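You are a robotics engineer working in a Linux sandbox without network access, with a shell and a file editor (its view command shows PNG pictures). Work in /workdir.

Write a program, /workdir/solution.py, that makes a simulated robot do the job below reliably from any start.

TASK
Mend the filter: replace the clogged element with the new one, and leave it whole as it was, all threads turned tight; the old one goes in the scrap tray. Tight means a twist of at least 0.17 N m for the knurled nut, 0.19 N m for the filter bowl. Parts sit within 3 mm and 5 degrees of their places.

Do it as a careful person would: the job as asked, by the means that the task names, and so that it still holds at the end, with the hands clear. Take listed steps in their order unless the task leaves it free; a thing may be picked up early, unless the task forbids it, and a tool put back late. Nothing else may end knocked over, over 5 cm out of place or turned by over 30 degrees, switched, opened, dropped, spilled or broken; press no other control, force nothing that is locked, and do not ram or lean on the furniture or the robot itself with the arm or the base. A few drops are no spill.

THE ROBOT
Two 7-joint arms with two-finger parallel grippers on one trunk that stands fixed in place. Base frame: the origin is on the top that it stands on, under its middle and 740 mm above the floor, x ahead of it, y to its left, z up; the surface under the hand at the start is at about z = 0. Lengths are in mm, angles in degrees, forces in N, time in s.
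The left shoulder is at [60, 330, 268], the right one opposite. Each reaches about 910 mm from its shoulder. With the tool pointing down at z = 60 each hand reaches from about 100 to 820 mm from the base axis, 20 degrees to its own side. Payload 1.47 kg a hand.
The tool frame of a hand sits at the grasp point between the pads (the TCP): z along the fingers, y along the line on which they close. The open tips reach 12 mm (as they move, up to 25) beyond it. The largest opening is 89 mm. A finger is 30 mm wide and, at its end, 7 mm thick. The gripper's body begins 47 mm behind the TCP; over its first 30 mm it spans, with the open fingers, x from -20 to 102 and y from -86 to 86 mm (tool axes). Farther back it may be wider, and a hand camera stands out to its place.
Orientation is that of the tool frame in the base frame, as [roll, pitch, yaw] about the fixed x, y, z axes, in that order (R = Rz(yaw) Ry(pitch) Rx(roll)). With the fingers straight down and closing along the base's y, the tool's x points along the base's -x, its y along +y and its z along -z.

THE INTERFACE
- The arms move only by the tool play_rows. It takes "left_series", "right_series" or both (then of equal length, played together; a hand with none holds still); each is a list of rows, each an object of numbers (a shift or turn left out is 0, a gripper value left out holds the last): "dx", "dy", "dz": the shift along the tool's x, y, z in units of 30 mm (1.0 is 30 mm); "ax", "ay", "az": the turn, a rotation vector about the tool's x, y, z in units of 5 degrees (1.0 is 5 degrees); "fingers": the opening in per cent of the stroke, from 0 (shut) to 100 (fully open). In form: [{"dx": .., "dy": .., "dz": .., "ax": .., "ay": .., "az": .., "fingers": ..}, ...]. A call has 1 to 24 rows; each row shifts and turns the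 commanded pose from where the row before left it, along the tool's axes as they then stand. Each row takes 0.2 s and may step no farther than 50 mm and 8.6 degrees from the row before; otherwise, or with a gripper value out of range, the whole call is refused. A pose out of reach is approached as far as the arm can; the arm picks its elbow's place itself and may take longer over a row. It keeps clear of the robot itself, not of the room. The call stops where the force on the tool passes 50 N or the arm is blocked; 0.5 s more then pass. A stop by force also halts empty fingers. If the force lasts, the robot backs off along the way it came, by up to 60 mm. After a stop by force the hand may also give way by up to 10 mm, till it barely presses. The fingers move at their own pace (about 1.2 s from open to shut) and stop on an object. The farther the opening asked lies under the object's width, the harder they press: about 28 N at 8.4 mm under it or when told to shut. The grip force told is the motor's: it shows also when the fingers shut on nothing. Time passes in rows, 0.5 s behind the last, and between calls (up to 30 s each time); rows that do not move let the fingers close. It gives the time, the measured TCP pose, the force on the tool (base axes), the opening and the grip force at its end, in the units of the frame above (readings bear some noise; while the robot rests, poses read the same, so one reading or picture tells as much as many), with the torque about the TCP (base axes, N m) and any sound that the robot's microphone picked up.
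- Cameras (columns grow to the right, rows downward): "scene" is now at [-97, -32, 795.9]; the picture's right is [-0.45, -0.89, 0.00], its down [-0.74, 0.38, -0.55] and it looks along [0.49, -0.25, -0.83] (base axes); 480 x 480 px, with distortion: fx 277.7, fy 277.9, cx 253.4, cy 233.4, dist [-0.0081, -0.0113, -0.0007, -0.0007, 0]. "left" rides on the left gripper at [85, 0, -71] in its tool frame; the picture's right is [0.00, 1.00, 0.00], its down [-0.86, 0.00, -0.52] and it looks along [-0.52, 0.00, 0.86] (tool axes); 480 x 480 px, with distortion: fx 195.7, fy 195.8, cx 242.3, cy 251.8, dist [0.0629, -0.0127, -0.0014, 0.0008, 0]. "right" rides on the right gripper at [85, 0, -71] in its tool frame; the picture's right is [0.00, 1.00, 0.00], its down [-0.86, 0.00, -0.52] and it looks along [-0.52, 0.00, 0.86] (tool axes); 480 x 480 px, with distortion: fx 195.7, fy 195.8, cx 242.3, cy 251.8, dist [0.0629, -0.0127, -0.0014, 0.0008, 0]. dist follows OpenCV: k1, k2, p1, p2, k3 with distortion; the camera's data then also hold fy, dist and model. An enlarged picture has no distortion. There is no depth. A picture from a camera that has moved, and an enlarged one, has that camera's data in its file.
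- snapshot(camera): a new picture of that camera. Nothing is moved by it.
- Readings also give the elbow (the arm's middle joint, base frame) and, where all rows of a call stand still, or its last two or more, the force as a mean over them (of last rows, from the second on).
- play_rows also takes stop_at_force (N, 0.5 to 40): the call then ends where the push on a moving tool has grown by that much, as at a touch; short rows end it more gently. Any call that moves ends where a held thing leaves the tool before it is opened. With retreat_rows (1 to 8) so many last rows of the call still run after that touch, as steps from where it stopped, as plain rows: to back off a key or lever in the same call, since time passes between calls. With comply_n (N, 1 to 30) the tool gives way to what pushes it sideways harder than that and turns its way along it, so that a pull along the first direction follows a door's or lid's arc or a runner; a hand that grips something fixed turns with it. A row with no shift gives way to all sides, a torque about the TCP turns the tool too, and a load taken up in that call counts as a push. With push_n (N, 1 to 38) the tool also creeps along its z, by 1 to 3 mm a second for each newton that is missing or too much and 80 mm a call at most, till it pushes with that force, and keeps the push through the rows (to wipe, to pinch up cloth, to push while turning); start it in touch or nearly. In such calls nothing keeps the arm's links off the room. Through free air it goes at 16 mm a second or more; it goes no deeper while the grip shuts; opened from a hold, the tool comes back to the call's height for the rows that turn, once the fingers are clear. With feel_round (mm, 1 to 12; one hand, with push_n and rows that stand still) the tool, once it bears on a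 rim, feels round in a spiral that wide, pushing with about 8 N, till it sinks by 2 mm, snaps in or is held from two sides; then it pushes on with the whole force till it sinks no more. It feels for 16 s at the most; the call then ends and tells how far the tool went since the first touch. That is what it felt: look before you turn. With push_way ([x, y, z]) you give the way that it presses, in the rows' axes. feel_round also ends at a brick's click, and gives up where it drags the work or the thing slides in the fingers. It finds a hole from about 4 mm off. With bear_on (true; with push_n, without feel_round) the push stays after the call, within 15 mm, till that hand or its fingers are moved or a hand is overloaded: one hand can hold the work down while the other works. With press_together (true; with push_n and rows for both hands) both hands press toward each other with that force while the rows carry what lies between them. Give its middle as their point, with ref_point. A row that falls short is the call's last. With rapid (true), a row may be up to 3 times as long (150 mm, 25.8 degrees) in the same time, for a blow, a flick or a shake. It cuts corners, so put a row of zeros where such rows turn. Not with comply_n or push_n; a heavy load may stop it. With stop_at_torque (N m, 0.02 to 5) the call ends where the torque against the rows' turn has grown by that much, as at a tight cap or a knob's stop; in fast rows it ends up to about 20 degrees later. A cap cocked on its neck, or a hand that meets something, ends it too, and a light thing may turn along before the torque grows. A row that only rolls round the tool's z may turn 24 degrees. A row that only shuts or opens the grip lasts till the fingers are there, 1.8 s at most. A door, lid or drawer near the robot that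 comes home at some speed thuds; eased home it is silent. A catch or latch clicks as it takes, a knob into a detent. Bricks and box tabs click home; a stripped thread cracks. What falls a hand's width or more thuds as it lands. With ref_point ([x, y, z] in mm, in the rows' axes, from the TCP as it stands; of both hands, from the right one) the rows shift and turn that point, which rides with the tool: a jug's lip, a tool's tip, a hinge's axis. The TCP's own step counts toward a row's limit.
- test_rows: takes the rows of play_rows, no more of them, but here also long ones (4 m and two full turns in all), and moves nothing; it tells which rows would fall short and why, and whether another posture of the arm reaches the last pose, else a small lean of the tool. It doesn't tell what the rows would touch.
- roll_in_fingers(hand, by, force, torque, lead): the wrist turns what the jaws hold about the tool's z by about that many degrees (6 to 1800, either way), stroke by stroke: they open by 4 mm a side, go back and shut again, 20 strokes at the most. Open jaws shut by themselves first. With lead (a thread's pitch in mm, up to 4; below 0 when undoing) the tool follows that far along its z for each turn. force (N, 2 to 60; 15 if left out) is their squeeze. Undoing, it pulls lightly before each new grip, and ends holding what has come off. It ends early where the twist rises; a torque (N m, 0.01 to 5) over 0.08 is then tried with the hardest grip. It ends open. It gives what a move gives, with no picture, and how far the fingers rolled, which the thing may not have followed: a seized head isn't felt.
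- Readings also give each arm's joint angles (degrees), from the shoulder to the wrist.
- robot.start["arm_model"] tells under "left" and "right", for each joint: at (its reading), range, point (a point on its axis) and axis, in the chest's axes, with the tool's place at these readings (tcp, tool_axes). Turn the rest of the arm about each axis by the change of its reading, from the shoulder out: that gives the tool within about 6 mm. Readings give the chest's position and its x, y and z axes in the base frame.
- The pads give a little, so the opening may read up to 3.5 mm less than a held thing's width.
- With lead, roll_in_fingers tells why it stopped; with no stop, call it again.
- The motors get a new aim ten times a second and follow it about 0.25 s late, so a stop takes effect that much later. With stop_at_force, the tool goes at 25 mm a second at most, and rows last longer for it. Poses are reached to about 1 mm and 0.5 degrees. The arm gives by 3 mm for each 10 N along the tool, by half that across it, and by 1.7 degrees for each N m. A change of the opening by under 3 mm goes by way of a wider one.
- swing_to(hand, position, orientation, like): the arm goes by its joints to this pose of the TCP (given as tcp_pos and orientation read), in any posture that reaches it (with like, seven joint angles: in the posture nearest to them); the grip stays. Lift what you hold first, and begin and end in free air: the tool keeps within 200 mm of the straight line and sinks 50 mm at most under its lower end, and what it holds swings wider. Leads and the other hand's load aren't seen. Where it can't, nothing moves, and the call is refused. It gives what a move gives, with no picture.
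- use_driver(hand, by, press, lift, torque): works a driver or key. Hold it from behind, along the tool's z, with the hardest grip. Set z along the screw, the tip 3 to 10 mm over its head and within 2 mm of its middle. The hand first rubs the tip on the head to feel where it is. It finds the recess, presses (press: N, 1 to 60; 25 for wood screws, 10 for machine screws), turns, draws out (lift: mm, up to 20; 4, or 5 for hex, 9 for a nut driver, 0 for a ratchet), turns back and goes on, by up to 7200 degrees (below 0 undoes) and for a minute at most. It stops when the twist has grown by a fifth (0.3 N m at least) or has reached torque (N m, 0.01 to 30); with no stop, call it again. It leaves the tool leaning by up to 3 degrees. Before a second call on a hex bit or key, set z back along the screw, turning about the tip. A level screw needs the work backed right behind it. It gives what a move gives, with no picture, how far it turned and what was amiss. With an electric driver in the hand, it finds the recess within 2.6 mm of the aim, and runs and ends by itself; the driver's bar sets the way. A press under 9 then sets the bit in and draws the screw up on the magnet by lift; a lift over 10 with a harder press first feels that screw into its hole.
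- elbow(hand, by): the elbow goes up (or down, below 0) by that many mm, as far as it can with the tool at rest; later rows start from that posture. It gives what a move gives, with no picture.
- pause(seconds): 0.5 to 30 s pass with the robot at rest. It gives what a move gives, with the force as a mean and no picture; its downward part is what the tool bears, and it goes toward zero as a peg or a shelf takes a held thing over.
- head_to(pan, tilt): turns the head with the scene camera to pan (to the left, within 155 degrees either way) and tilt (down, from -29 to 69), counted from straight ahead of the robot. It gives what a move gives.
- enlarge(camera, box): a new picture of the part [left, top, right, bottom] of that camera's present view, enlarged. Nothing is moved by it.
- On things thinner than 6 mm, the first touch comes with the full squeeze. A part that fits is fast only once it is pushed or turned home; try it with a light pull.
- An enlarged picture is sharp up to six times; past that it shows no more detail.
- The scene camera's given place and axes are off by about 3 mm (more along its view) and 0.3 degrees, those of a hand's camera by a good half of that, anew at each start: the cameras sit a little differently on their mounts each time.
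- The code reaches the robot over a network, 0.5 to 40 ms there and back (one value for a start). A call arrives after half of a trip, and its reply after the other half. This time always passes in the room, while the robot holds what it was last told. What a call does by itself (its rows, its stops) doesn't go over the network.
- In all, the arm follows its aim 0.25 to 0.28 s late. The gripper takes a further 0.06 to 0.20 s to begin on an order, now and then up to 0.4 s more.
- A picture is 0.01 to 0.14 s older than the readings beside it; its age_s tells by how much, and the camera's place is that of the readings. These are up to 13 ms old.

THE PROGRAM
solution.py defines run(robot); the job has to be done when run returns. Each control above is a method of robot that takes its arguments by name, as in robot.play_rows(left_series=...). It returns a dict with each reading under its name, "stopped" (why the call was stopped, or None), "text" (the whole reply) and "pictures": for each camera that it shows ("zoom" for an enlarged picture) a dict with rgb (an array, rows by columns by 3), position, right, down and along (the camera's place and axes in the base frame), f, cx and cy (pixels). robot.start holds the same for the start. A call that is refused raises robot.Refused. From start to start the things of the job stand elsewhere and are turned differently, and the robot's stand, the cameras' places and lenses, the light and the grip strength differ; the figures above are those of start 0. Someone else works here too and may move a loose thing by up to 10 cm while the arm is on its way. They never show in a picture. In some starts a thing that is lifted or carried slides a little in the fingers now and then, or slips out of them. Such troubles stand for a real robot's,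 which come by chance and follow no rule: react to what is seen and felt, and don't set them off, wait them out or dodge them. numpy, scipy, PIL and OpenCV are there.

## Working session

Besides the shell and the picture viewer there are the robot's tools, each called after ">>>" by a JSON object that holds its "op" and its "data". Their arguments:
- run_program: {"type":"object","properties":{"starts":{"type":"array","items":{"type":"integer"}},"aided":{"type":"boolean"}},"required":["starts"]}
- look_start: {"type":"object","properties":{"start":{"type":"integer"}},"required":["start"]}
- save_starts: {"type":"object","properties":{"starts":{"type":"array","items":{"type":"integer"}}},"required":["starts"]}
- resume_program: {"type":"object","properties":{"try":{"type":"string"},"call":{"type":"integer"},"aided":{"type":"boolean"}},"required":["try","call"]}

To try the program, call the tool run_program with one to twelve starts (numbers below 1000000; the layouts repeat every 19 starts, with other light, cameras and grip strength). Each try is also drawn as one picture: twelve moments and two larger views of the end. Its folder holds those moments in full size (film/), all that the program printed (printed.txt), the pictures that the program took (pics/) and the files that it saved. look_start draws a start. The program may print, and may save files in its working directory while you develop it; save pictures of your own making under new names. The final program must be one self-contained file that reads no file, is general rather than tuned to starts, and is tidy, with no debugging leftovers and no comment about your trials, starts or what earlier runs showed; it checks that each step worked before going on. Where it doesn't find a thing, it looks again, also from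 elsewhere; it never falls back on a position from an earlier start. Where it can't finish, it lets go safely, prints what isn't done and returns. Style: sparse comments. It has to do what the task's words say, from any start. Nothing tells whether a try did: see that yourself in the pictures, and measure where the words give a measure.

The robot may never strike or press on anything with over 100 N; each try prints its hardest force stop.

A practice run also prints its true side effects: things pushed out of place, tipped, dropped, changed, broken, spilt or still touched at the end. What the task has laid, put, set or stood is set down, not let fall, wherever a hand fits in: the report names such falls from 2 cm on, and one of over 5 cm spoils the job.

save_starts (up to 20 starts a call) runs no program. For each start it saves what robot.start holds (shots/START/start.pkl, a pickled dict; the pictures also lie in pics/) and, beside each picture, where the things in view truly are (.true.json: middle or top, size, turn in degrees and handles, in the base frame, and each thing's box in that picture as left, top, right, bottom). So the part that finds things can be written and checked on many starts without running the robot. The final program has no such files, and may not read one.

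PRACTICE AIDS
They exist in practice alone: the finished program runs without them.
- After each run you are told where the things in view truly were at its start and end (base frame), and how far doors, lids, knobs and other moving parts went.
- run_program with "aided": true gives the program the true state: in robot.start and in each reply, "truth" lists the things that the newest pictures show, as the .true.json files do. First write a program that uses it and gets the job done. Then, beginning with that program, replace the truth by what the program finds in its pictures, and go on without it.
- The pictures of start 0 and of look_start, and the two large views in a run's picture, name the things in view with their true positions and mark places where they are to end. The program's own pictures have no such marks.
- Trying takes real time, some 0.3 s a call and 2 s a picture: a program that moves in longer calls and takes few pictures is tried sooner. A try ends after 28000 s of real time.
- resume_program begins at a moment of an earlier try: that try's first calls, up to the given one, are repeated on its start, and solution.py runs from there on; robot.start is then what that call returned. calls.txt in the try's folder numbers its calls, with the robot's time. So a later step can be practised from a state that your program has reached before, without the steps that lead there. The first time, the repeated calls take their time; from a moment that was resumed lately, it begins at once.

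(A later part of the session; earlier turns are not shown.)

```bash
cd /workdir && ls && cat mk.sh && wc -l src/* && cat src/b_arm.py
```

```text
__pycache__
cam.py
exp.py
holds.py
k2.py
kin.py
lg.py
lib0.py
mk.sh
mont.py
pics
pm.py
post.py
runs
shots
solution.py
src
start0
t1.py
t2.py
t3.py
t4.py
tq.py
truths.py
#!/bin/bash
cd /workdir
if [ "$1" = final ]; then cat src/a_vision.py src/b_arm.py src/c_job.py > solution.py; else cat src/a_vision.py src/b_arm.py src/c_job.py src/z_debug.py > solution.py; fi
python -m py_compile solution.py && wc -l solution.py
  353 src/a_vision.py
  234 src/b_arm.py
  513 src/c_job.py
   59 src/z_debug.py
 1159 total


SHOULDER_TURN = -22.0


class Setback(Exception):
    """A step went wrong in a way that another try may mend."""


class Stuck(Exception):
    """The job can't go on."""


def attitude(yaw, lean=0.0):
    """Fingers down, camera toward yaw; a lean lowers the camera's side."""
    return Rotation.from_euler("xyz", [180, 0, yaw], degrees=True) * Rotation.from_euler("y", -lean, degrees=True)


def tip_reach(opening):
    """How far the finger tips stand beyond the TCP."""
    return np.sqrt(55 ** 2 - (opening / 2 - 9) ** 2) - 30


def hand_points(opening):
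    """Points on the hand's hull, in the tool frame."""
    tip, half = tip_reach(opening), opening / 2
    points = [(x, side * (half + out), z) for x in (-15, 0, 15) for side in (-1, 1)
              for out, z in ((0, tip), (8, tip), (16, tip - 18), (24, tip - 35))]
    points += [(x, y, -47) for x in (-20, 10, 40, 70, 102) for y in (-86, -57, -28, 0, 28, 57, 86)]
    points += [(x, y, z) for x, z in ((-45, -95), (120, -95), (-55, -190), (55, -190)) for y in (-50, 0, 50)]
    return np.array(points, float)


class Arm:
    """One arm. It keeps the commanded pose, from which the rows count."""
    STROKE = 89.0

    def __init__(self, robot, side):
        self.robot, self.side, self.reply = robot, side, robot.start
        self.model = robot.start["arm_model"][side]
        self.chest = np.array(robot.start["chest position"], float)
        self.shoulder = at(self.model["point"][0], 0)
        self.yaw, self.holding = -150.0, False
        self.take_measured_pose()
        picture = robot.start["pictures"][side]
        back = self.attitude.inv()
        self.lens = {**picture, **{key: back.apply(picture[key]) for key in ("right", "down", "along")},
                     "position": back.apply(picture["position"] - self.position)}

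    def reading(self, name):
        return np.array(self.reply[f"{self.side}_{name}"], float)

    @property
    def position(self):
        return self.reading("tcp_pos")

    @property
    def attitude(self):
        return Rotation.from_euler("xyz", self.reading("orientation"), degrees=True)

    def to_base(self, pose):
        return Pose(self.position + self.attitude.apply(pose.foot), self.attitude.apply(pose.axis))

    def to_tool(self, pose):
        back = self.attitude.inv()
        return Pose(back.apply(pose.foot - self.position), back.apply(pose.axis))

    def azimuth(self, point):
        return bearing(at(point, 0) - self.shoulder)

    def take_measured_pose(self):
        self.aim, self.turn = self.position, self.attitude
        self.yaw += (bearing(self.turn.apply(Y)) + 90 - self.yaw + 180) % 360 - 180
        self.lean = np.degrees(np.arctan2(-self.turn.apply(X)[2], -self.turn.apply(UP)[2]))

    def path(self, start, end, point=np.zeros(3), step=35.0):
        """Stations (TCP, yaw, lean) on which a point of the tool goes round the shoulder from start to end."""
        ends = np.array([[self.azimuth(p), apart(p, self.shoulder), p[2], yaw, lean] for p, yaw, lean in (start, end)])
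        change = abs(ends[1] - ends[0])
        length = np.linalg.norm([np.radians(change[0]) * ends[:, 1].max(), change[1], change[2]])
        count = int(max(1, np.ceil(length / step), np.ceil(np.hypot(*change[3:]) / 8 - 1e-6)))
        return [(at(self.shoulder + reach * heading(azimuth), z) - attitude(yaw, lean).apply(point), yaw, lean)
                for azimuth, reach, z, yaw, lean in np.linspace(*ends, count + 1)[1:]]

    def rows(self, stations):
        rows, place, turn = [], self.aim, self.turn
        for target, yaw, lean in stations:
            shift = turn.inv().apply(target - place) / 30
            spin = (turn.inv() * attitude(yaw, lean)).as_rotvec(degrees=True) / 5
            parts = int(np.ceil(max(np.linalg.norm(spin) / 1.7, np.linalg.norm(shift) / 1.6, 1)))
            for _ in range(parts):
                rows.append(dict(zip(("dx", "dy", "dz", "ax", "ay", "az"), (np.r_[shift, spin] / parts).tolist())))
                shift = Rotation.from_rotvec(-5 * spin / parts, degrees=True).apply(shift)
            place, turn = target, attitude(yaw, lean)
        return rows

    def play(self, rows, **options):
        """Play rows; True if they all ran."""
        for i in range(0, len(rows), 24):
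            self.reply = self.robot.play_rows(**{f"{self.side}_series": rows[i:i + 24]}, **options)
            if self.reply["stopped"] or "out of reach" in self.reply["text"]:
                return False
        return True

    def move(self, target, yaw=None, lean=None, point=np.zeros(3), step=35.0, opening=None, **options):
        """Bring a point of the tool to target; True unless the move was stopped."""
        yaw, lean = self.yaw if yaw is None else yaw, self.lean if lean is None else lean
        start = self.aim + self.turn.apply(point), self.yaw, self.lean
        stations = self.path(start, (target, yaw, lean), point, step)
        rows = self.rows(stations)
        if opening is not None:
            rows[0]["fingers"] = min(100.0, 100 * opening / self.STROKE)
        if self.play(rows, **options):
            self.aim, self.yaw, self.lean = stations[-1]
            self.turn = attitude(yaw, lean)
            return True
        if "row's line" in (self.reply["stopped"] or "") and abs(yaw - self.yaw) < 1:
            way = unit(stations[-1][0] - self.aim)
            self.aim, self.turn = self.aim + way * ((self.position - self.aim) @ way), attitude(yaw, lean)
        else:
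            self.yaw = (self.yaw + yaw) / 2
            self.take_measured_pose()
        self.check_grip()
        return False

    def go(self, target, yaw=None, lean=None, **options):
        if not self.move(target, yaw, lean, **options):
            raise Setback(f"the arm was stopped on its way ({self.reply['stopped'] or 'out of reach'})")
        self.check_grip()

    def check_grip(self):
        if self.holding and (self.reading("opening") < self.holding - 5 or self.reading("finger_force") < 5
                             or "left the tool" in (self.reply["stopped"] or "")):
            self.open(self.holding + 10)
            raise Setback("the part slipped out of the fingers")

    def shift(self, by, **options):
        return self.move(self.aim + by, **options)

    def trim(self, point=np.zeros(3)):
        """Take out most of what a point of the tool lies off its aim."""
        miss = self.aim + self.turn.apply(point) - self.position - self.attitude.apply(point)
        if np.linalg.norm(miss) > 0.6:
            self.play(self.rows([(self.aim + 0.6 * miss, self.yaw, self.lean)]))

    def roll(self, degrees):
        """Turn about the fingers' axis, anticlockwise from above."""
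        count = int(np.ceil(abs(degrees) / 23.5))
        if count and not self.play([{"az": float(-degrees / count / 5)}] * count):
            self.yaw += degrees / 2
            self.take_measured_pose()
            raise Setback("the wrist was stopped in a turn")
        self.yaw += degrees
        self.turn = self.turn * Rotation.from_euler("z", -degrees, degrees=True)

    def open(self, opening):
        self.holding = False
        self.play([{"fingers": min(100.0, 100 * opening / self.STROKE)}])

    def shut(self, width):
        """Close the fingers; True if they stop on a thing of that width."""
        self.play([{"fingers": 0.0}])
        for _ in range(3):
            if self.reading("opening") < width + 1 and self.reading("finger_force") > 12:
                break
            self.play([{}] * 2)
        self.holding = -4 < self.reading("opening") - width < 3 and width
        return bool(self.holding)

    def can_reach(self, *poses):
        stations, last = [], (self.aim, self.yaw, self.lean)
        for pose in poses:
            way = self.path(last, pose)
            stations += way[::-1][::max(1, len(way) // 4)][::-1]
            last = pose
        rows, place, turn = [], self.aim, self.turn
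        for target, yaw, lean in stations:
            values = np.r_[turn.inv().apply(target - place) / 30,
                           (turn.inv() * attitude(yaw, lean)).as_rotvec(degrees=True) / 5]
            rows.append(dict(zip(("dx", "dy", "dz", "ax", "ay", "az"), values.tolist())))
            place, turn = target, attitude(yaw, lean)
        return "every row is in reach" in self.robot.test_rows(**{f"{self.side}_series": rows})["text"]

    def tool_at(self, angles):
        turn, shift = Rotation.identity(), np.zeros(3)
        for rest, point, axis, angle in zip(self.model["at"], self.model["point"], self.model["axis"], angles):
            joint = Rotation.from_rotvec(np.array(axis) * (angle - rest), degrees=True)
            shift = shift + turn.apply(point - joint.apply(point))
            turn = turn * joint
        return (self.chest + shift + turn.apply(self.model["tcp"]),
                turn * Rotation.from_matrix(np.array(self.model["tool_axes"]).T))

    def swing(self, target, yaw, lean=0.0, first=SHOULDER_TURN):
        """Go to a pose by the joints, with the first joint at that angle."""
        def misfit(others):
            place, turn = self.tool_at([first, *others])
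            return np.r_[place - target, 100 * (turn * attitude(yaw, lean).inv()).as_rotvec()]

        azimuth = self.azimuth(target)
        others = least_squares(misfit, [-20, azimuth - first, 130, 0, 60, azimuth - yaw]).x
        self.reply = self.robot.swing_to(hand=self.side, position=target.tolist(), like=[first, *others.tolist()],
                                         orientation=attitude(yaw, lean).as_euler("xyz", degrees=True).tolist())
        self.aim, self.turn, self.yaw, self.lean = target, attitude(yaw, lean), yaw, lean
        if self.reply["stopped"]:
            self.take_measured_pose()
            self.check_grip()
            raise Setback("the arm was stopped in a swing")

    def tuck_elbow(self):
        """Keep the elbow in from the wall at the side; the tool stays where it is."""
        wanted = min(SHOULDER_TURN, self.azimuth(self.aim) - 15)
        for _ in range(4):
            off = self.reading("joint angles")[0] - wanted
            if -25 < off < 10:
                return
            try:
                self.swing(self.aim, self.yaw, self.lean, wanted + off - np.clip(off, -25, 25))
            except self.robot.Refused:
                return

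    def snapshot(self):
        return self.robot.snapshot(camera=self.side)["pictures"][self.side]

    def zoom(self, points):
        """An enlarged picture that takes in these points."""
        camera = Camera(self.lens)
        uv = camera.project(self.attitude.inv().apply(points - self.position))
        uv = uv[np.isfinite(uv).all(1)]
        if not len(uv):
            raise Setback("the camera doesn't see that place")
        half = np.clip(np.ptp(uv, axis=0).max() / 2 + 3, 45, camera.size / 2 - 1)
        centre = np.clip((uv.min(0) + uv.max(0)) / 2, half, camera.size - half)
        box = np.r_[centre - half, centre + half].round().astype(int).tolist()
        return self.robot.enlarge(camera=self.side, box=box)["pictures"]["zoom"]
```

```bash
cd /workdir && cat src/c_job.py
```

```text
# start: height of the foot where the thread takes; tight: the twist asked for; aim: the twist that is put on.
Thread = namedtuple("Thread", "pitch start tight aim")
THREADS = {NUT: Thread(1.0, 99.3, 0.17, 0.28), BOWL: Thread(2.0, 40.3, 0.19, 0.28)}
# The wrist's angle, from the arm's direction to the camera's, at the two ends of a stroke.
WOUND, UNWOUND = 105.0, -87.0
CRUISE = 122.0
SURVEY = ((at((330, -290), 330), -10.0), (at((300, -110), 330), 20.0),
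          (at((260, -430), 330), -10.0), (at((340, 20), 330), 30.0))


def hull(kind, pose, margin):
    toward, side = sideways(pose, pose.foot + [1.0, 2.0, 3.0])
    circle = ring(kind.radius + margin)[:, :2] @ np.array([toward, side])
    return np.vstack([pose.foot + circle + h * pose.axis for h in (-margin / 2, kind.height + margin / 2)])


def width_of(kind):
    return 2 * kind.radius


def grasp_point(kind, pose, yaw, lean):
    """The TCP for a grip on an upright part."""
    depth = kind.bite if kind.height > 20 else kind.bite - 15 * abs(np.sin(np.radians(lean)))
    pad = pose.foot + (kind.height - depth + 10) * pose.axis
    return pad - (tip_reach(width_of(kind)) - 10) * attitude(yaw, lean).apply(UP)


class Job:
    def __init__(self, robot):
        self.robot = robot
        self.arm = Arm(robot, "right")
        self.white, self.mount = None, np.zeros(3)
        self.axis = self.tray = self.bench = None
        self.loose = {}
        self.fitted = {OLD, DISC, NUT, BOWL}
        self.held = self.hold = self.misreading = None
        self.taken = []

    # Looking

    def look(self):
        view = View(self.arm.snapshot(), self.white, self.mount)
        self.white = view.white
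        return view

    def look_at(self, kind, pose, margin):
        return View(self.arm.zoom(hull(kind, pose, margin)), self.white, self.mount)

    def survey(self):
        Arm(self.robot, "left").go(at((400, 320), 430), -135.0, 0.0)
        self.arm.go(at((330, -320), 340), -160.0, 0.0)
        self.arm.swing(*SURVEY[0])
        views = [self.look()]
        for target, yaw in SURVEY[1:]:
            self.arm.go(target, yaw)
            views.append(self.look())
            trays = [tray for tray in map(find_tray, views) if tray is not None]
            if not trays:
                continue
            for guess in guess_filter(views):
                if self.measure_filter(guess):
                    self.tray = trays[0]
                    self.bench = Bench(views, [self.axis, self.tray])
                    guesses = [g for view in views for g in guess_part(view, NEW, self.floor_for(NEW), False)]
                    if guesses:
                        self.loose[NEW] = max(guesses, key=lambda guess: guess[0])[1]
                    return
            self.rise()
        raise Stuck("the filter or the scrap tray wasn't found")

    def measure_filter(self, guess):
        """Look at the nut from four sides; that gives the filter's axis and the camera's true place."""
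        arm, azimuth = self.arm, self.arm.azimuth(guess)
        self.rise(260.0)
        arm.go(at(guess, 260), azimuth)
        arm.tuck_elbow()
        xy, score = fit_stack(self.look_at(DISC, Pose(at(guess, 95), UP), 25), guess, 14)
        if score < 0.25:
            return False
        equations, values, weights = [], [], []
        for wrist, back in ((0, 60), (-85, 0), (10, 0), (110, 0)):
            arm.go(at(xy - back * heading(azimuth - wrist)[:2], 162), azimuth - wrist)
            view = View(arm.zoom(hull(DISC, Pose(at(xy, 93), UP), 12)), self.white)
            seen, score = fit_stack(view, xy, 7)
            slant = (seen - view.eye[:2]) / (view.eye[2] - 105)
            equations.append(np.c_[np.eye(2), -(view.axes[:, :2] + view.axes[:, 2:] * slant).T])
            values.append(seen)
            weights += [score / 0.25 if score > 0.3 else 0.0] * 2
        if np.count_nonzero(weights) < 6:
            return False
        weights = np.r_[weights, [0.4] * 3]
        found = np.linalg.lstsq(np.vstack(equations + [np.eye(5)[2:]]) * weights[:, None],
                                np.concatenate(values + [np.zeros(3)]) * weights, rcond=None)[0]
        self.axis, self.mount = found[:2], found[2:]
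        return True

    def floor_for(self, kind):
        """A function that tells the height on which the part would rest at a place, or None where it can't be."""
        def floor_at(xy):
            in_tray = apart(xy, self.tray) < 55
            if self.bench.read(self.bench.beyond, xy) > 70 or apart(xy, self.axis) < 45:
                return None
            if kind is NEW and in_tray and OLD not in self.fitted:
                return None
            if kind is OLD and NEW in self.loose and apart(xy, self.loose[NEW].foot) < 30:
                return None
            return TRAY_FLOOR if in_tray else 0.0
        return floor_at

    def spot_part(self, kind, view):
        """The part's pose, if this wide view and an enlargement of it show the part."""
        for tumbled in (False, True):
            for score, pose in guess_part(view, kind, self.floor_for(kind), tumbled)[:3]:
                if score > 0.2:
                    pose, score = self.fit_resting(kind, pose, 6)
                    if score > 0.5:
                        return pose
        return None

    def fit_resting(self, kind, pose, span):
        view = self.look_at(kind, pose, span + 6)
        if abs(pose.axis[2]) > 0.5:
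            return fit_part(view, kind, pose, LEVEL, span)
        return fit_part(view, kind, pose, LEVEL, span, UP, range(-9, 10, 3))

    def locate(self, kind):
        """Look for a loose part, first where it was last, then from other places."""
        arm = self.arm
        last = self.loose[kind].foot if kind in self.loose else at(self.axis, 0)
        stands = [(last, 0.0, 210.0), (last, 80.0, 250.0), (last, -70.0, 250.0)]
        stands += [(target, arm.azimuth(target) - yaw, target[2]) for target, yaw in SURVEY]
        for xy, wrist, z in stands:
            azimuth, reach = arm.azimuth(xy), apart(xy, arm.shoulder)
            self.travel(at(arm.shoulder + np.clip(reach, 240, 420) * heading(azimuth), z), azimuth - wrist,
                        opening=arm.STROKE)
            pose = self.spot_part(kind, self.look())
            if pose is not None:
                self.loose[kind] = pose
                return pose
        raise Stuck(f"the {kind.name} wasn't found")

    def see_hold(self):
        """The held part's pose in the tool frame as the camera sees it, or None."""
        arm, kind = self.arm, self.held
        pose, across = arm.to_base(self.hold), arm.attitude.apply(Y)
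        view = self.look_at(kind, pose, 10)
        ray = unit(middle(kind, pose) - view.eye)
        aside = unit(np.cross(across, ray))
        seen, score = fit_part(view, kind, pose, np.array([aside, across, ray]), 2.5, across)
        if score < 0.6:
            moved = fit_part(view, kind, pose, np.array([aside, ray, across]), 12, across, range(-24, 25, 4))[0]
            moved = fit_part(view, kind, moved, np.array([aside, across, ray]), 2, across)
            if moved[1] > score + 0.05:
                seen, score = moved
        return arm.to_tool(seen) if score > 0.35 else None

    def measure_hold(self, fresh=False):
        """Follow a slide in the fingers. A fresh grip is known, and shows how far the picture's reading is off."""
        seen = self.see_hold()
        if seen is None:
            return False
        seen = Pose(*(np.array(seen) * [1, 0, 1] - self.misreading))
        change = np.array(seen) - self.hold
        if fresh and np.linalg.norm(change[0]) < 4 and np.linalg.norm(change[1]) < 0.05:
            self.misreading = change
        elif np.linalg.norm(change[0]) > 1 or np.linalg.norm(change[1]) > 0.025:
            self.hold = Pose(seen.foot, unit(seen.axis))
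        return True

    def is_seated(self, kind):
        seat = Pose(at(self.axis, kind.seat), UP)
        for wrist in (10, 100, -70):
            self.arm.go(at(self.axis, kind.seat + kind.height + 50), self.arm.azimuth(self.axis) - wrist, 0.0,
                        opening=self.arm.STROKE)
            pose, score = fit_part(self.look_at(kind, seat, 10), kind, seat, LEVEL, 6)
            if score > 0.35:
                return apart(pose.foot, self.axis) < 2.2
        return False

    # Planning

    def obstacles(self, but=()):
        """Upright cylinders (middle, radius, height) round the things on the bench."""
        things = {kind: (middle(kind, pose), kind.radius + kind.height / 2 * np.hypot(*pose.axis[:2]),
                         hull(kind, pose, 0)[:, 2].max()) for kind, pose in self.loose.items()}
        things["block"] = (self.axis, 52.0, BLOCK_HEIGHT + 10)
        things["hoses"] = (self.axis, 85.0, 25.0)
        things["stack"] = (self.axis, 28.0, 120.0) if BOWL in self.fitted else (self.axis, 18.0, 108.0)
        things["tray"] = (self.tray, 70.0, TRAY_HEIGHT)
        return [thing for name, thing in things.items() if name not in but]

    def crowding(self, tcp, yaw, lean, opening, but):
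        """Zero where the hand has room all round; it grows as the hand comes near things."""
        points = tcp + attitude(yaw, lean).apply(hand_points(opening))
        gaps = [np.maximum(apart(points, xy) - radius, points[:, 2] - height).min()
                for xy, radius, height in self.obstacles(but)]
        beyond = self.bench.read(self.bench.beyond, points)
        gaps.append(np.where(beyond > 0, (points[:, 2] - 1.5 * beyond) / 1.8, 99).min())
        return (np.maximum(22 - np.array(gaps), 0) ** 2).sum()

    def choose_stance(self, tcp_for, leans, opening, but, wrists=range(-80, 131, 10)):
        """The yaw and lean, within reach, that leave the hand most room."""
        for lean in leans:
            azimuth = self.arm.azimuth(tcp_for(0.0, 0.0))
            costs = {azimuth - wrist: self.crowding(tcp_for(azimuth - wrist, lean), azimuth - wrist, lean, opening, but)
                     + abs(wrist - 10) * (0.2 + abs(lean) / 20) for wrist in wrists}
            yaws = sorted(costs, key=costs.get)
            for yaw in dict.fromkeys(yaws[:2] + [min(yaws, key=lambda y: abs(y - azimuth))] * bool(lean)):
                tcp = tcp_for(yaw, lean)
                if self.arm.can_reach((at(tcp, max(tcp[2] + 50, 150)), yaw, lean), (tcp, yaw, lean)):
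                    return yaw, lean
        raise Stuck("a place is out of the arm's reach")

    def choose_spot(self, kind):
        """A bare place on the bench, near the filter, with room for the hand."""
        spots = lattice(400, 10) @ LEVEL + at(self.axis, 0)
        reach = apart(spots, self.arm.shoulder)
        cost = apart(spots, self.axis) + 20 * np.maximum(kind.radius + 30 - self.bench.read(self.bench.room, spots), 0)
        cost += 5 * (np.maximum(260 - reach, 0) + np.maximum(reach - 440, 0) + np.maximum(150 - spots[:, 0], 0))
        cost += 5 * np.maximum(self.axis[1] + 60 - spots[:, 1], 0)
        cost += 0.5 * self.bench.read(self.bench.beyond, spots[:, None] + ring(110)).mean(1)
        others = [(self.axis, 230 if kind is BOWL else 140), (self.tray, 130)] + [(xy, 70) for xy in self.taken]
        others += [(pose.foot, 125 if BOWL in (kind, other) else 80) for other, pose in self.loose.items()
                   if other is not kind]
        for xy, distance in others:
            cost += 6 * np.maximum(distance - apart(spots, xy), 0)
        return spots[np.argmin(cost)]

    # Moving

    def lowest(self, yaw, lean):
        """How far the hand and its load hang under the TCP."""
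        points = hand_points(0.0)
        if self.arm.holding:
            points = np.vstack([points, hull(self.held, self.hold, 0)])
        return -attitude(yaw, lean).apply(points)[:, 2].min()

    def cruise(self, yaw, lean):
        return CRUISE + 12 * (BOWL in self.fitted) + self.lowest(yaw, lean)

    def rise(self, z=None):
        z = self.cruise(self.arm.yaw, self.arm.lean) if z is None else z
        if self.arm.aim[2] < z - 1:
            self.arm.go(at(self.arm.aim, z), step=20.0)

    def travel(self, tcp, yaw, lean=0.0, opening=None):
        """Go over all things to a place above tcp."""
        arm = self.arm
        z = max(self.cruise(arm.yaw, arm.lean), self.cruise(yaw, lean))
        self.rise(z)
        way = arm.path((arm.aim, arm.yaw, arm.lean), (at(tcp, max(z, tcp[2])), yaw, lean))
        legs = 1 + int(max(arm.azimuth(tcp) - arm.azimuth(arm.aim), 0) / 45)
        for leg in np.array_split(np.arange(len(way)), min(legs, len(way))):
            arm.go(*way[leg[-1]], opening=opening)
            arm.tuck_elbow()

    def grip(self, kind, pose, yaw, lean=0.0):
        """From above the part, go down round it and shut the fingers."""
        arm, tcp = self.arm, grasp_point(kind, pose, yaw, lean)
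        over = tcp + (kind.bite + 3) * UP
        arm.go(over, yaw, lean, step=15.0, opening=width_of(kind) + 22)
        arm.trim()
        if not arm.move(tcp, step=5.0, stop_at_force=8.0):
            arm.shift(30 * UP)
            raise Setback(f"the fingers met something at the {kind.name}")
        if not arm.shut(width_of(kind)):
            arm.open(width_of(kind) + 22)
            raise Setback(f"the fingers missed the {kind.name}")
        self.note_hold(kind, pose)

    def note_hold(self, kind, pose):
        foot, axis = self.arm.to_tool(pose)
        self.held, self.hold = kind, Pose(foot * [1, 0, 1], unit(axis * [1, 0, 1]))
        self.misreading = np.zeros((2, 3))

    def upright_lean(self):
        return np.degrees(np.arctan2(-self.hold.axis[0], -self.hold.axis[2]))

    def pick_up(self, kind):
        arm = self.arm
        pose = self.locate(kind)
        if pose.axis[2] < 0.9:
            raise Stuck(f"the {kind.name} has fallen over")
        opening = width_of(kind) + 22
        yaw, lean = self.choose_stance(lambda yaw, lean: grasp_point(kind, pose, yaw, lean), (0, 10, 20, 30),
                                       opening, [kind])
        tcp = grasp_point(kind, pose, yaw, lean)
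        self.travel(tcp, yaw, lean, opening)
        arm.go(tcp + (kind.bite + 22) * UP, step=20.0)
        pose, score = self.fit_resting(kind, pose, 7)
        if score < 0.45:
            raise Setback(f"the {kind.name} isn't where it was")
        self.loose[kind] = pose
        self.grip(kind, pose, yaw, lean)
        self.measure_hold(fresh=True)
        self.rise()

    def release(self):
        arm = self.arm
        arm.open(width_of(self.held) + 18)
        arm.go(arm.aim + (self.held.bite + 12) * UP, step=12.0)

    def foot_height(self):
        return self.arm.to_base(self.hold).foot[2]

    def carry_over(self, foot, but, wrists=range(-80, 131, 10)):
        """Bring the held part upright over the place for its foot."""
        lean = self.upright_lean()
        yaw, lean = self.choose_stance(lambda yaw, _: foot - attitude(yaw, lean).apply(self.hold.foot), [lean],
                                       width_of(self.held) + 18, but, wrists)
        self.travel(foot - attitude(yaw, lean).apply(self.hold.foot), yaw, lean)

    def set_down(self, spot, floor):
        arm, kind = self.arm, self.held
        self.measure_hold()
        self.loose[kind] = Pose(at(spot, floor), UP)
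        arm.go(at(spot, floor + 55), lean=self.upright_lean(), point=self.hold.foot, step=20.0)
        clear = arm.move(at(spot, floor + 12), point=self.hold.foot, step=5.0, stop_at_force=4.0)
        if clear and arm.move(at(spot, floor - 12), point=self.hold.foot, step=1.5, stop_at_force=4.0):
            raise Setback(f"the {kind.name} didn't touch down")
        if self.foot_height() > floor + 15:
            self.taken.append(spot)
            raise Setback(f"something is in the way of the {kind.name}")
        self.release()

    def park(self):
        arm, kind = self.arm, self.held
        for _ in range(4):
            spot = self.choose_spot(kind)
            self.carry_over(spot, [kind])
            back = 50 * heading(arm.yaw)
            arm.go(arm.aim - back)
            patch = np.vstack([ring(r, 16) for r in np.linspace(4, kind.radius + 12, 5)])
            if self.look().read("plain", spot + patch).mean() > 0.85:
                arm.go(arm.aim + back)
                return self.set_down(spot, 0.0)
            self.taken.append(spot)
        raise Stuck(f"there is no free place for the {kind.name}")

    def scrap(self):
        arm = self.arm
        for back, wrist in ((70, 0), (110, 0), (70, 70), (110, -60), (0, 0)):
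            yaw = arm.azimuth(self.tray) - wrist
            stand = at(self.tray, 250) - back * heading(yaw)
            azimuth, reach = arm.azimuth(stand), np.clip(apart(stand, arm.shoulder), 230, 500)
            self.travel(at(arm.shoulder + reach * heading(azimuth), 250), yaw, self.upright_lean())
            tray = find_tray(self.look())
            if tray is not None:
                self.tray = tray
                self.carry_over(at(tray, TRAY_FLOOR), [OLD, "tray"])
                return self.set_down(tray, TRAY_FLOOR)
        raise Stuck("the scrap tray wasn't found")

    # Working on the filter

    def grip_on_filter(self, kind, wrist):
        arm = self.arm
        pose, yaw = Pose(at(self.axis, kind.seat), UP), arm.azimuth(self.axis) - wrist
        self.travel(grasp_point(kind, pose, yaw, 0.0), yaw, opening=width_of(kind) + 22)
        self.grip(kind, pose, yaw)

    def regrip(self, kind, level, wrist):
        """Let go, turn the wrist back and grip the part again, with its foot at that level."""
        arm, pose = self.arm, Pose(at(self.axis, level), UP)
        arm.open(width_of(kind) + 12)
        arm.go(grasp_point(kind, pose, arm.yaw, 0.0), lean=0.0)
        arm.roll(arm.azimuth(self.axis) - wrist - arm.yaw)
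        arm.trim()
        if not arm.shut(width_of(kind)):
            raise Setback(f"the fingers missed the {kind.name}")
        self.note_hold(kind, pose)

    def comes_off(self):
        """A light pull; a part that holds is left as it was."""
        start = self.arm.aim
        if self.arm.shift(6 * UP, step=2.0, stop_at_force=6.0):
            return True
        self.arm.move(start)
        return False

    def unscrew(self, kind):
        arm, thread = self.arm, THREADS[kind]
        self.grip_on_filter(kind, WOUND)
        level = kind.seat
        for _ in range(30):
            arm.roll(WOUND - UNWOUND)
            level = min(level + thread.pitch * (WOUND - UNWOUND) / 360, thread.start)
            if level > kind.seat + 3 and self.comes_off():
                return
            self.regrip(kind, level, WOUND)
        raise Stuck(f"the {kind.name} doesn't come off")

    def take_off(self, kind):
        if kind in THREADS:
            self.unscrew(kind)
        else:
            self.grip_on_filter(kind, 10.0)
        self.fitted.discard(kind)
        self.loose[kind] = Pose(at(self.axis, 0), UP)
        self.arm.go(at(self.axis, 112), point=self.hold.foot, step=10.0)

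    def lower_on(self, kind):
        """Lower the held part over the rod till it rests on its seat or thread."""
        arm = self.arm
        rest = THREADS[kind].start if kind in THREADS else kind.seat
        entry = ROD_TOP if kind in (NUT, DISC) else 47.0
        if not self.measure_hold():
            raise Setback(f"the {kind.name} doesn't show in the fingers")
        point = self.hold.foot
        arm.go(at(self.axis, CRUISE - 6), lean=self.upright_lean(), point=point)
        if entry < ROD_TOP:
            arm.trim(point)
            arm.move(at(self.axis, entry + 5), point=point, step=5.0, stop_at_force=5.0)
        for offset in np.vstack([np.zeros(3), ring(1.8, 6), ring(3.4, 8)]):
            xy = at(self.axis, 0) + offset
            arm.go(at(xy, max(entry + 4, self.foot_height() + 2) if offset.any() else
                      min(entry + 4, self.foot_height())), point=point)
            arm.trim(point)
            for force in (5.0, 7.0):
                arm.move(at(xy, rest - 6), point=point, step=1.2, stop_at_force=force)
                if self.foot_height() < rest + 2.2:
                    return
        raise Setback(f"the {kind.name} doesn't go on")

    def screw_on(self, kind):
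        arm, thread = self.arm, THREADS[kind]
        level = min(self.foot_height(), thread.start + 1)
        self.hold = arm.to_tool(Pose(at(self.axis, self.foot_height()), UP))
        for _ in range(30):
            yaw = arm.azimuth(self.axis) - WOUND
            sink = thread.pitch * (arm.yaw - yaw) / 360
            level = max(level - sink, kind.seat)
            free = arm.move(at(self.axis, max(level - 0.5, kind.seat)), yaw, point=self.hold.foot, stop_at_torque=0.12)
            if not free and self.tighten(kind):
                return
            self.regrip(kind, level, UNWOUND)
        raise Setback(f"the {kind.name} doesn't get tight")

    def tighten(self, kind):
        """Turn on in small steps till the twist is there; False if the part still runs free."""
        arm, thread = self.arm, THREADS[kind]
        twists = [0.0] * 3
        for _ in range(12):
            step = 4 if max(twists) < thread.aim - 0.06 else 2
            arm.move(arm.aim + arm.turn.apply(self.hold.foot), arm.yaw - step, point=self.hold.foot)
            twists.append(arm.reading("wrist_torque")[2])
            twist = np.mean(sorted(twists)[-3:])
            if twist >= thread.aim or twists[-1] > 1.7 * thread.aim:
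                break
        print(f"{kind.name}: twist {max(twists):.2f} N m")
        return twist > thread.tight + 0.04

    def put_on(self, kind):
        self.carry_over(at(self.axis, kind.seat), [kind, "block", "hoses", "stack"],
                        [UNWOUND] if kind in THREADS else range(-80, 131, 10))
        self.lower_on(kind)
        self.fitted.add(kind)
        del self.loose[kind]
        if kind in THREADS:
            self.screw_on(kind)
        self.release()
        if not self.is_seated(kind):
            raise Stuck(f"the {kind.name} doesn't sit right")

    # The steps

    def take(self, kind):
        if self.arm.holding:
            return
        if kind in self.fitted:
            self.take_off(kind)
        else:
            self.pick_up(kind)

    def lay_aside(self, kind):
        self.take(kind)
        self.park()

    def discard_old(self):
        self.take(OLD)
        self.scrap()

    def fit(self, kind):
        self.take(kind)
        self.put_on(kind)

    def withdraw(self):
        self.rise(260.0)


def run(robot):
    job = Job(robot)
    steps = [("find the filter and the tray", job.survey)]
    steps += [(f"take off the {kind.name}", lambda kind=kind: job.lay_aside(kind)) for kind in (BOWL, NUT, DISC)]
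    steps += [("put the clogged element in the scrap tray", job.discard_old)]
    steps += [(f"fit the {kind.name}", lambda kind=kind: job.fit(kind)) for kind in (NEW, DISC, NUT, BOWL)]
    try:
        while steps:
            for _ in range(10):
                try:
                    steps[0][1]()
                    break
                except Setback as setback:
                    print(f"{steps[0][0]}: {setback}; trying again")
            else:
                raise Stuck("too many tries")
            steps.pop(0)
        print("The filter is mended.")
    except (Stuck, robot.Refused) as trouble:
        print(f"Stopped: {trouble}. Not done: {'; '.join(name for name, _ in steps)}.")
    job.withdraw()
```

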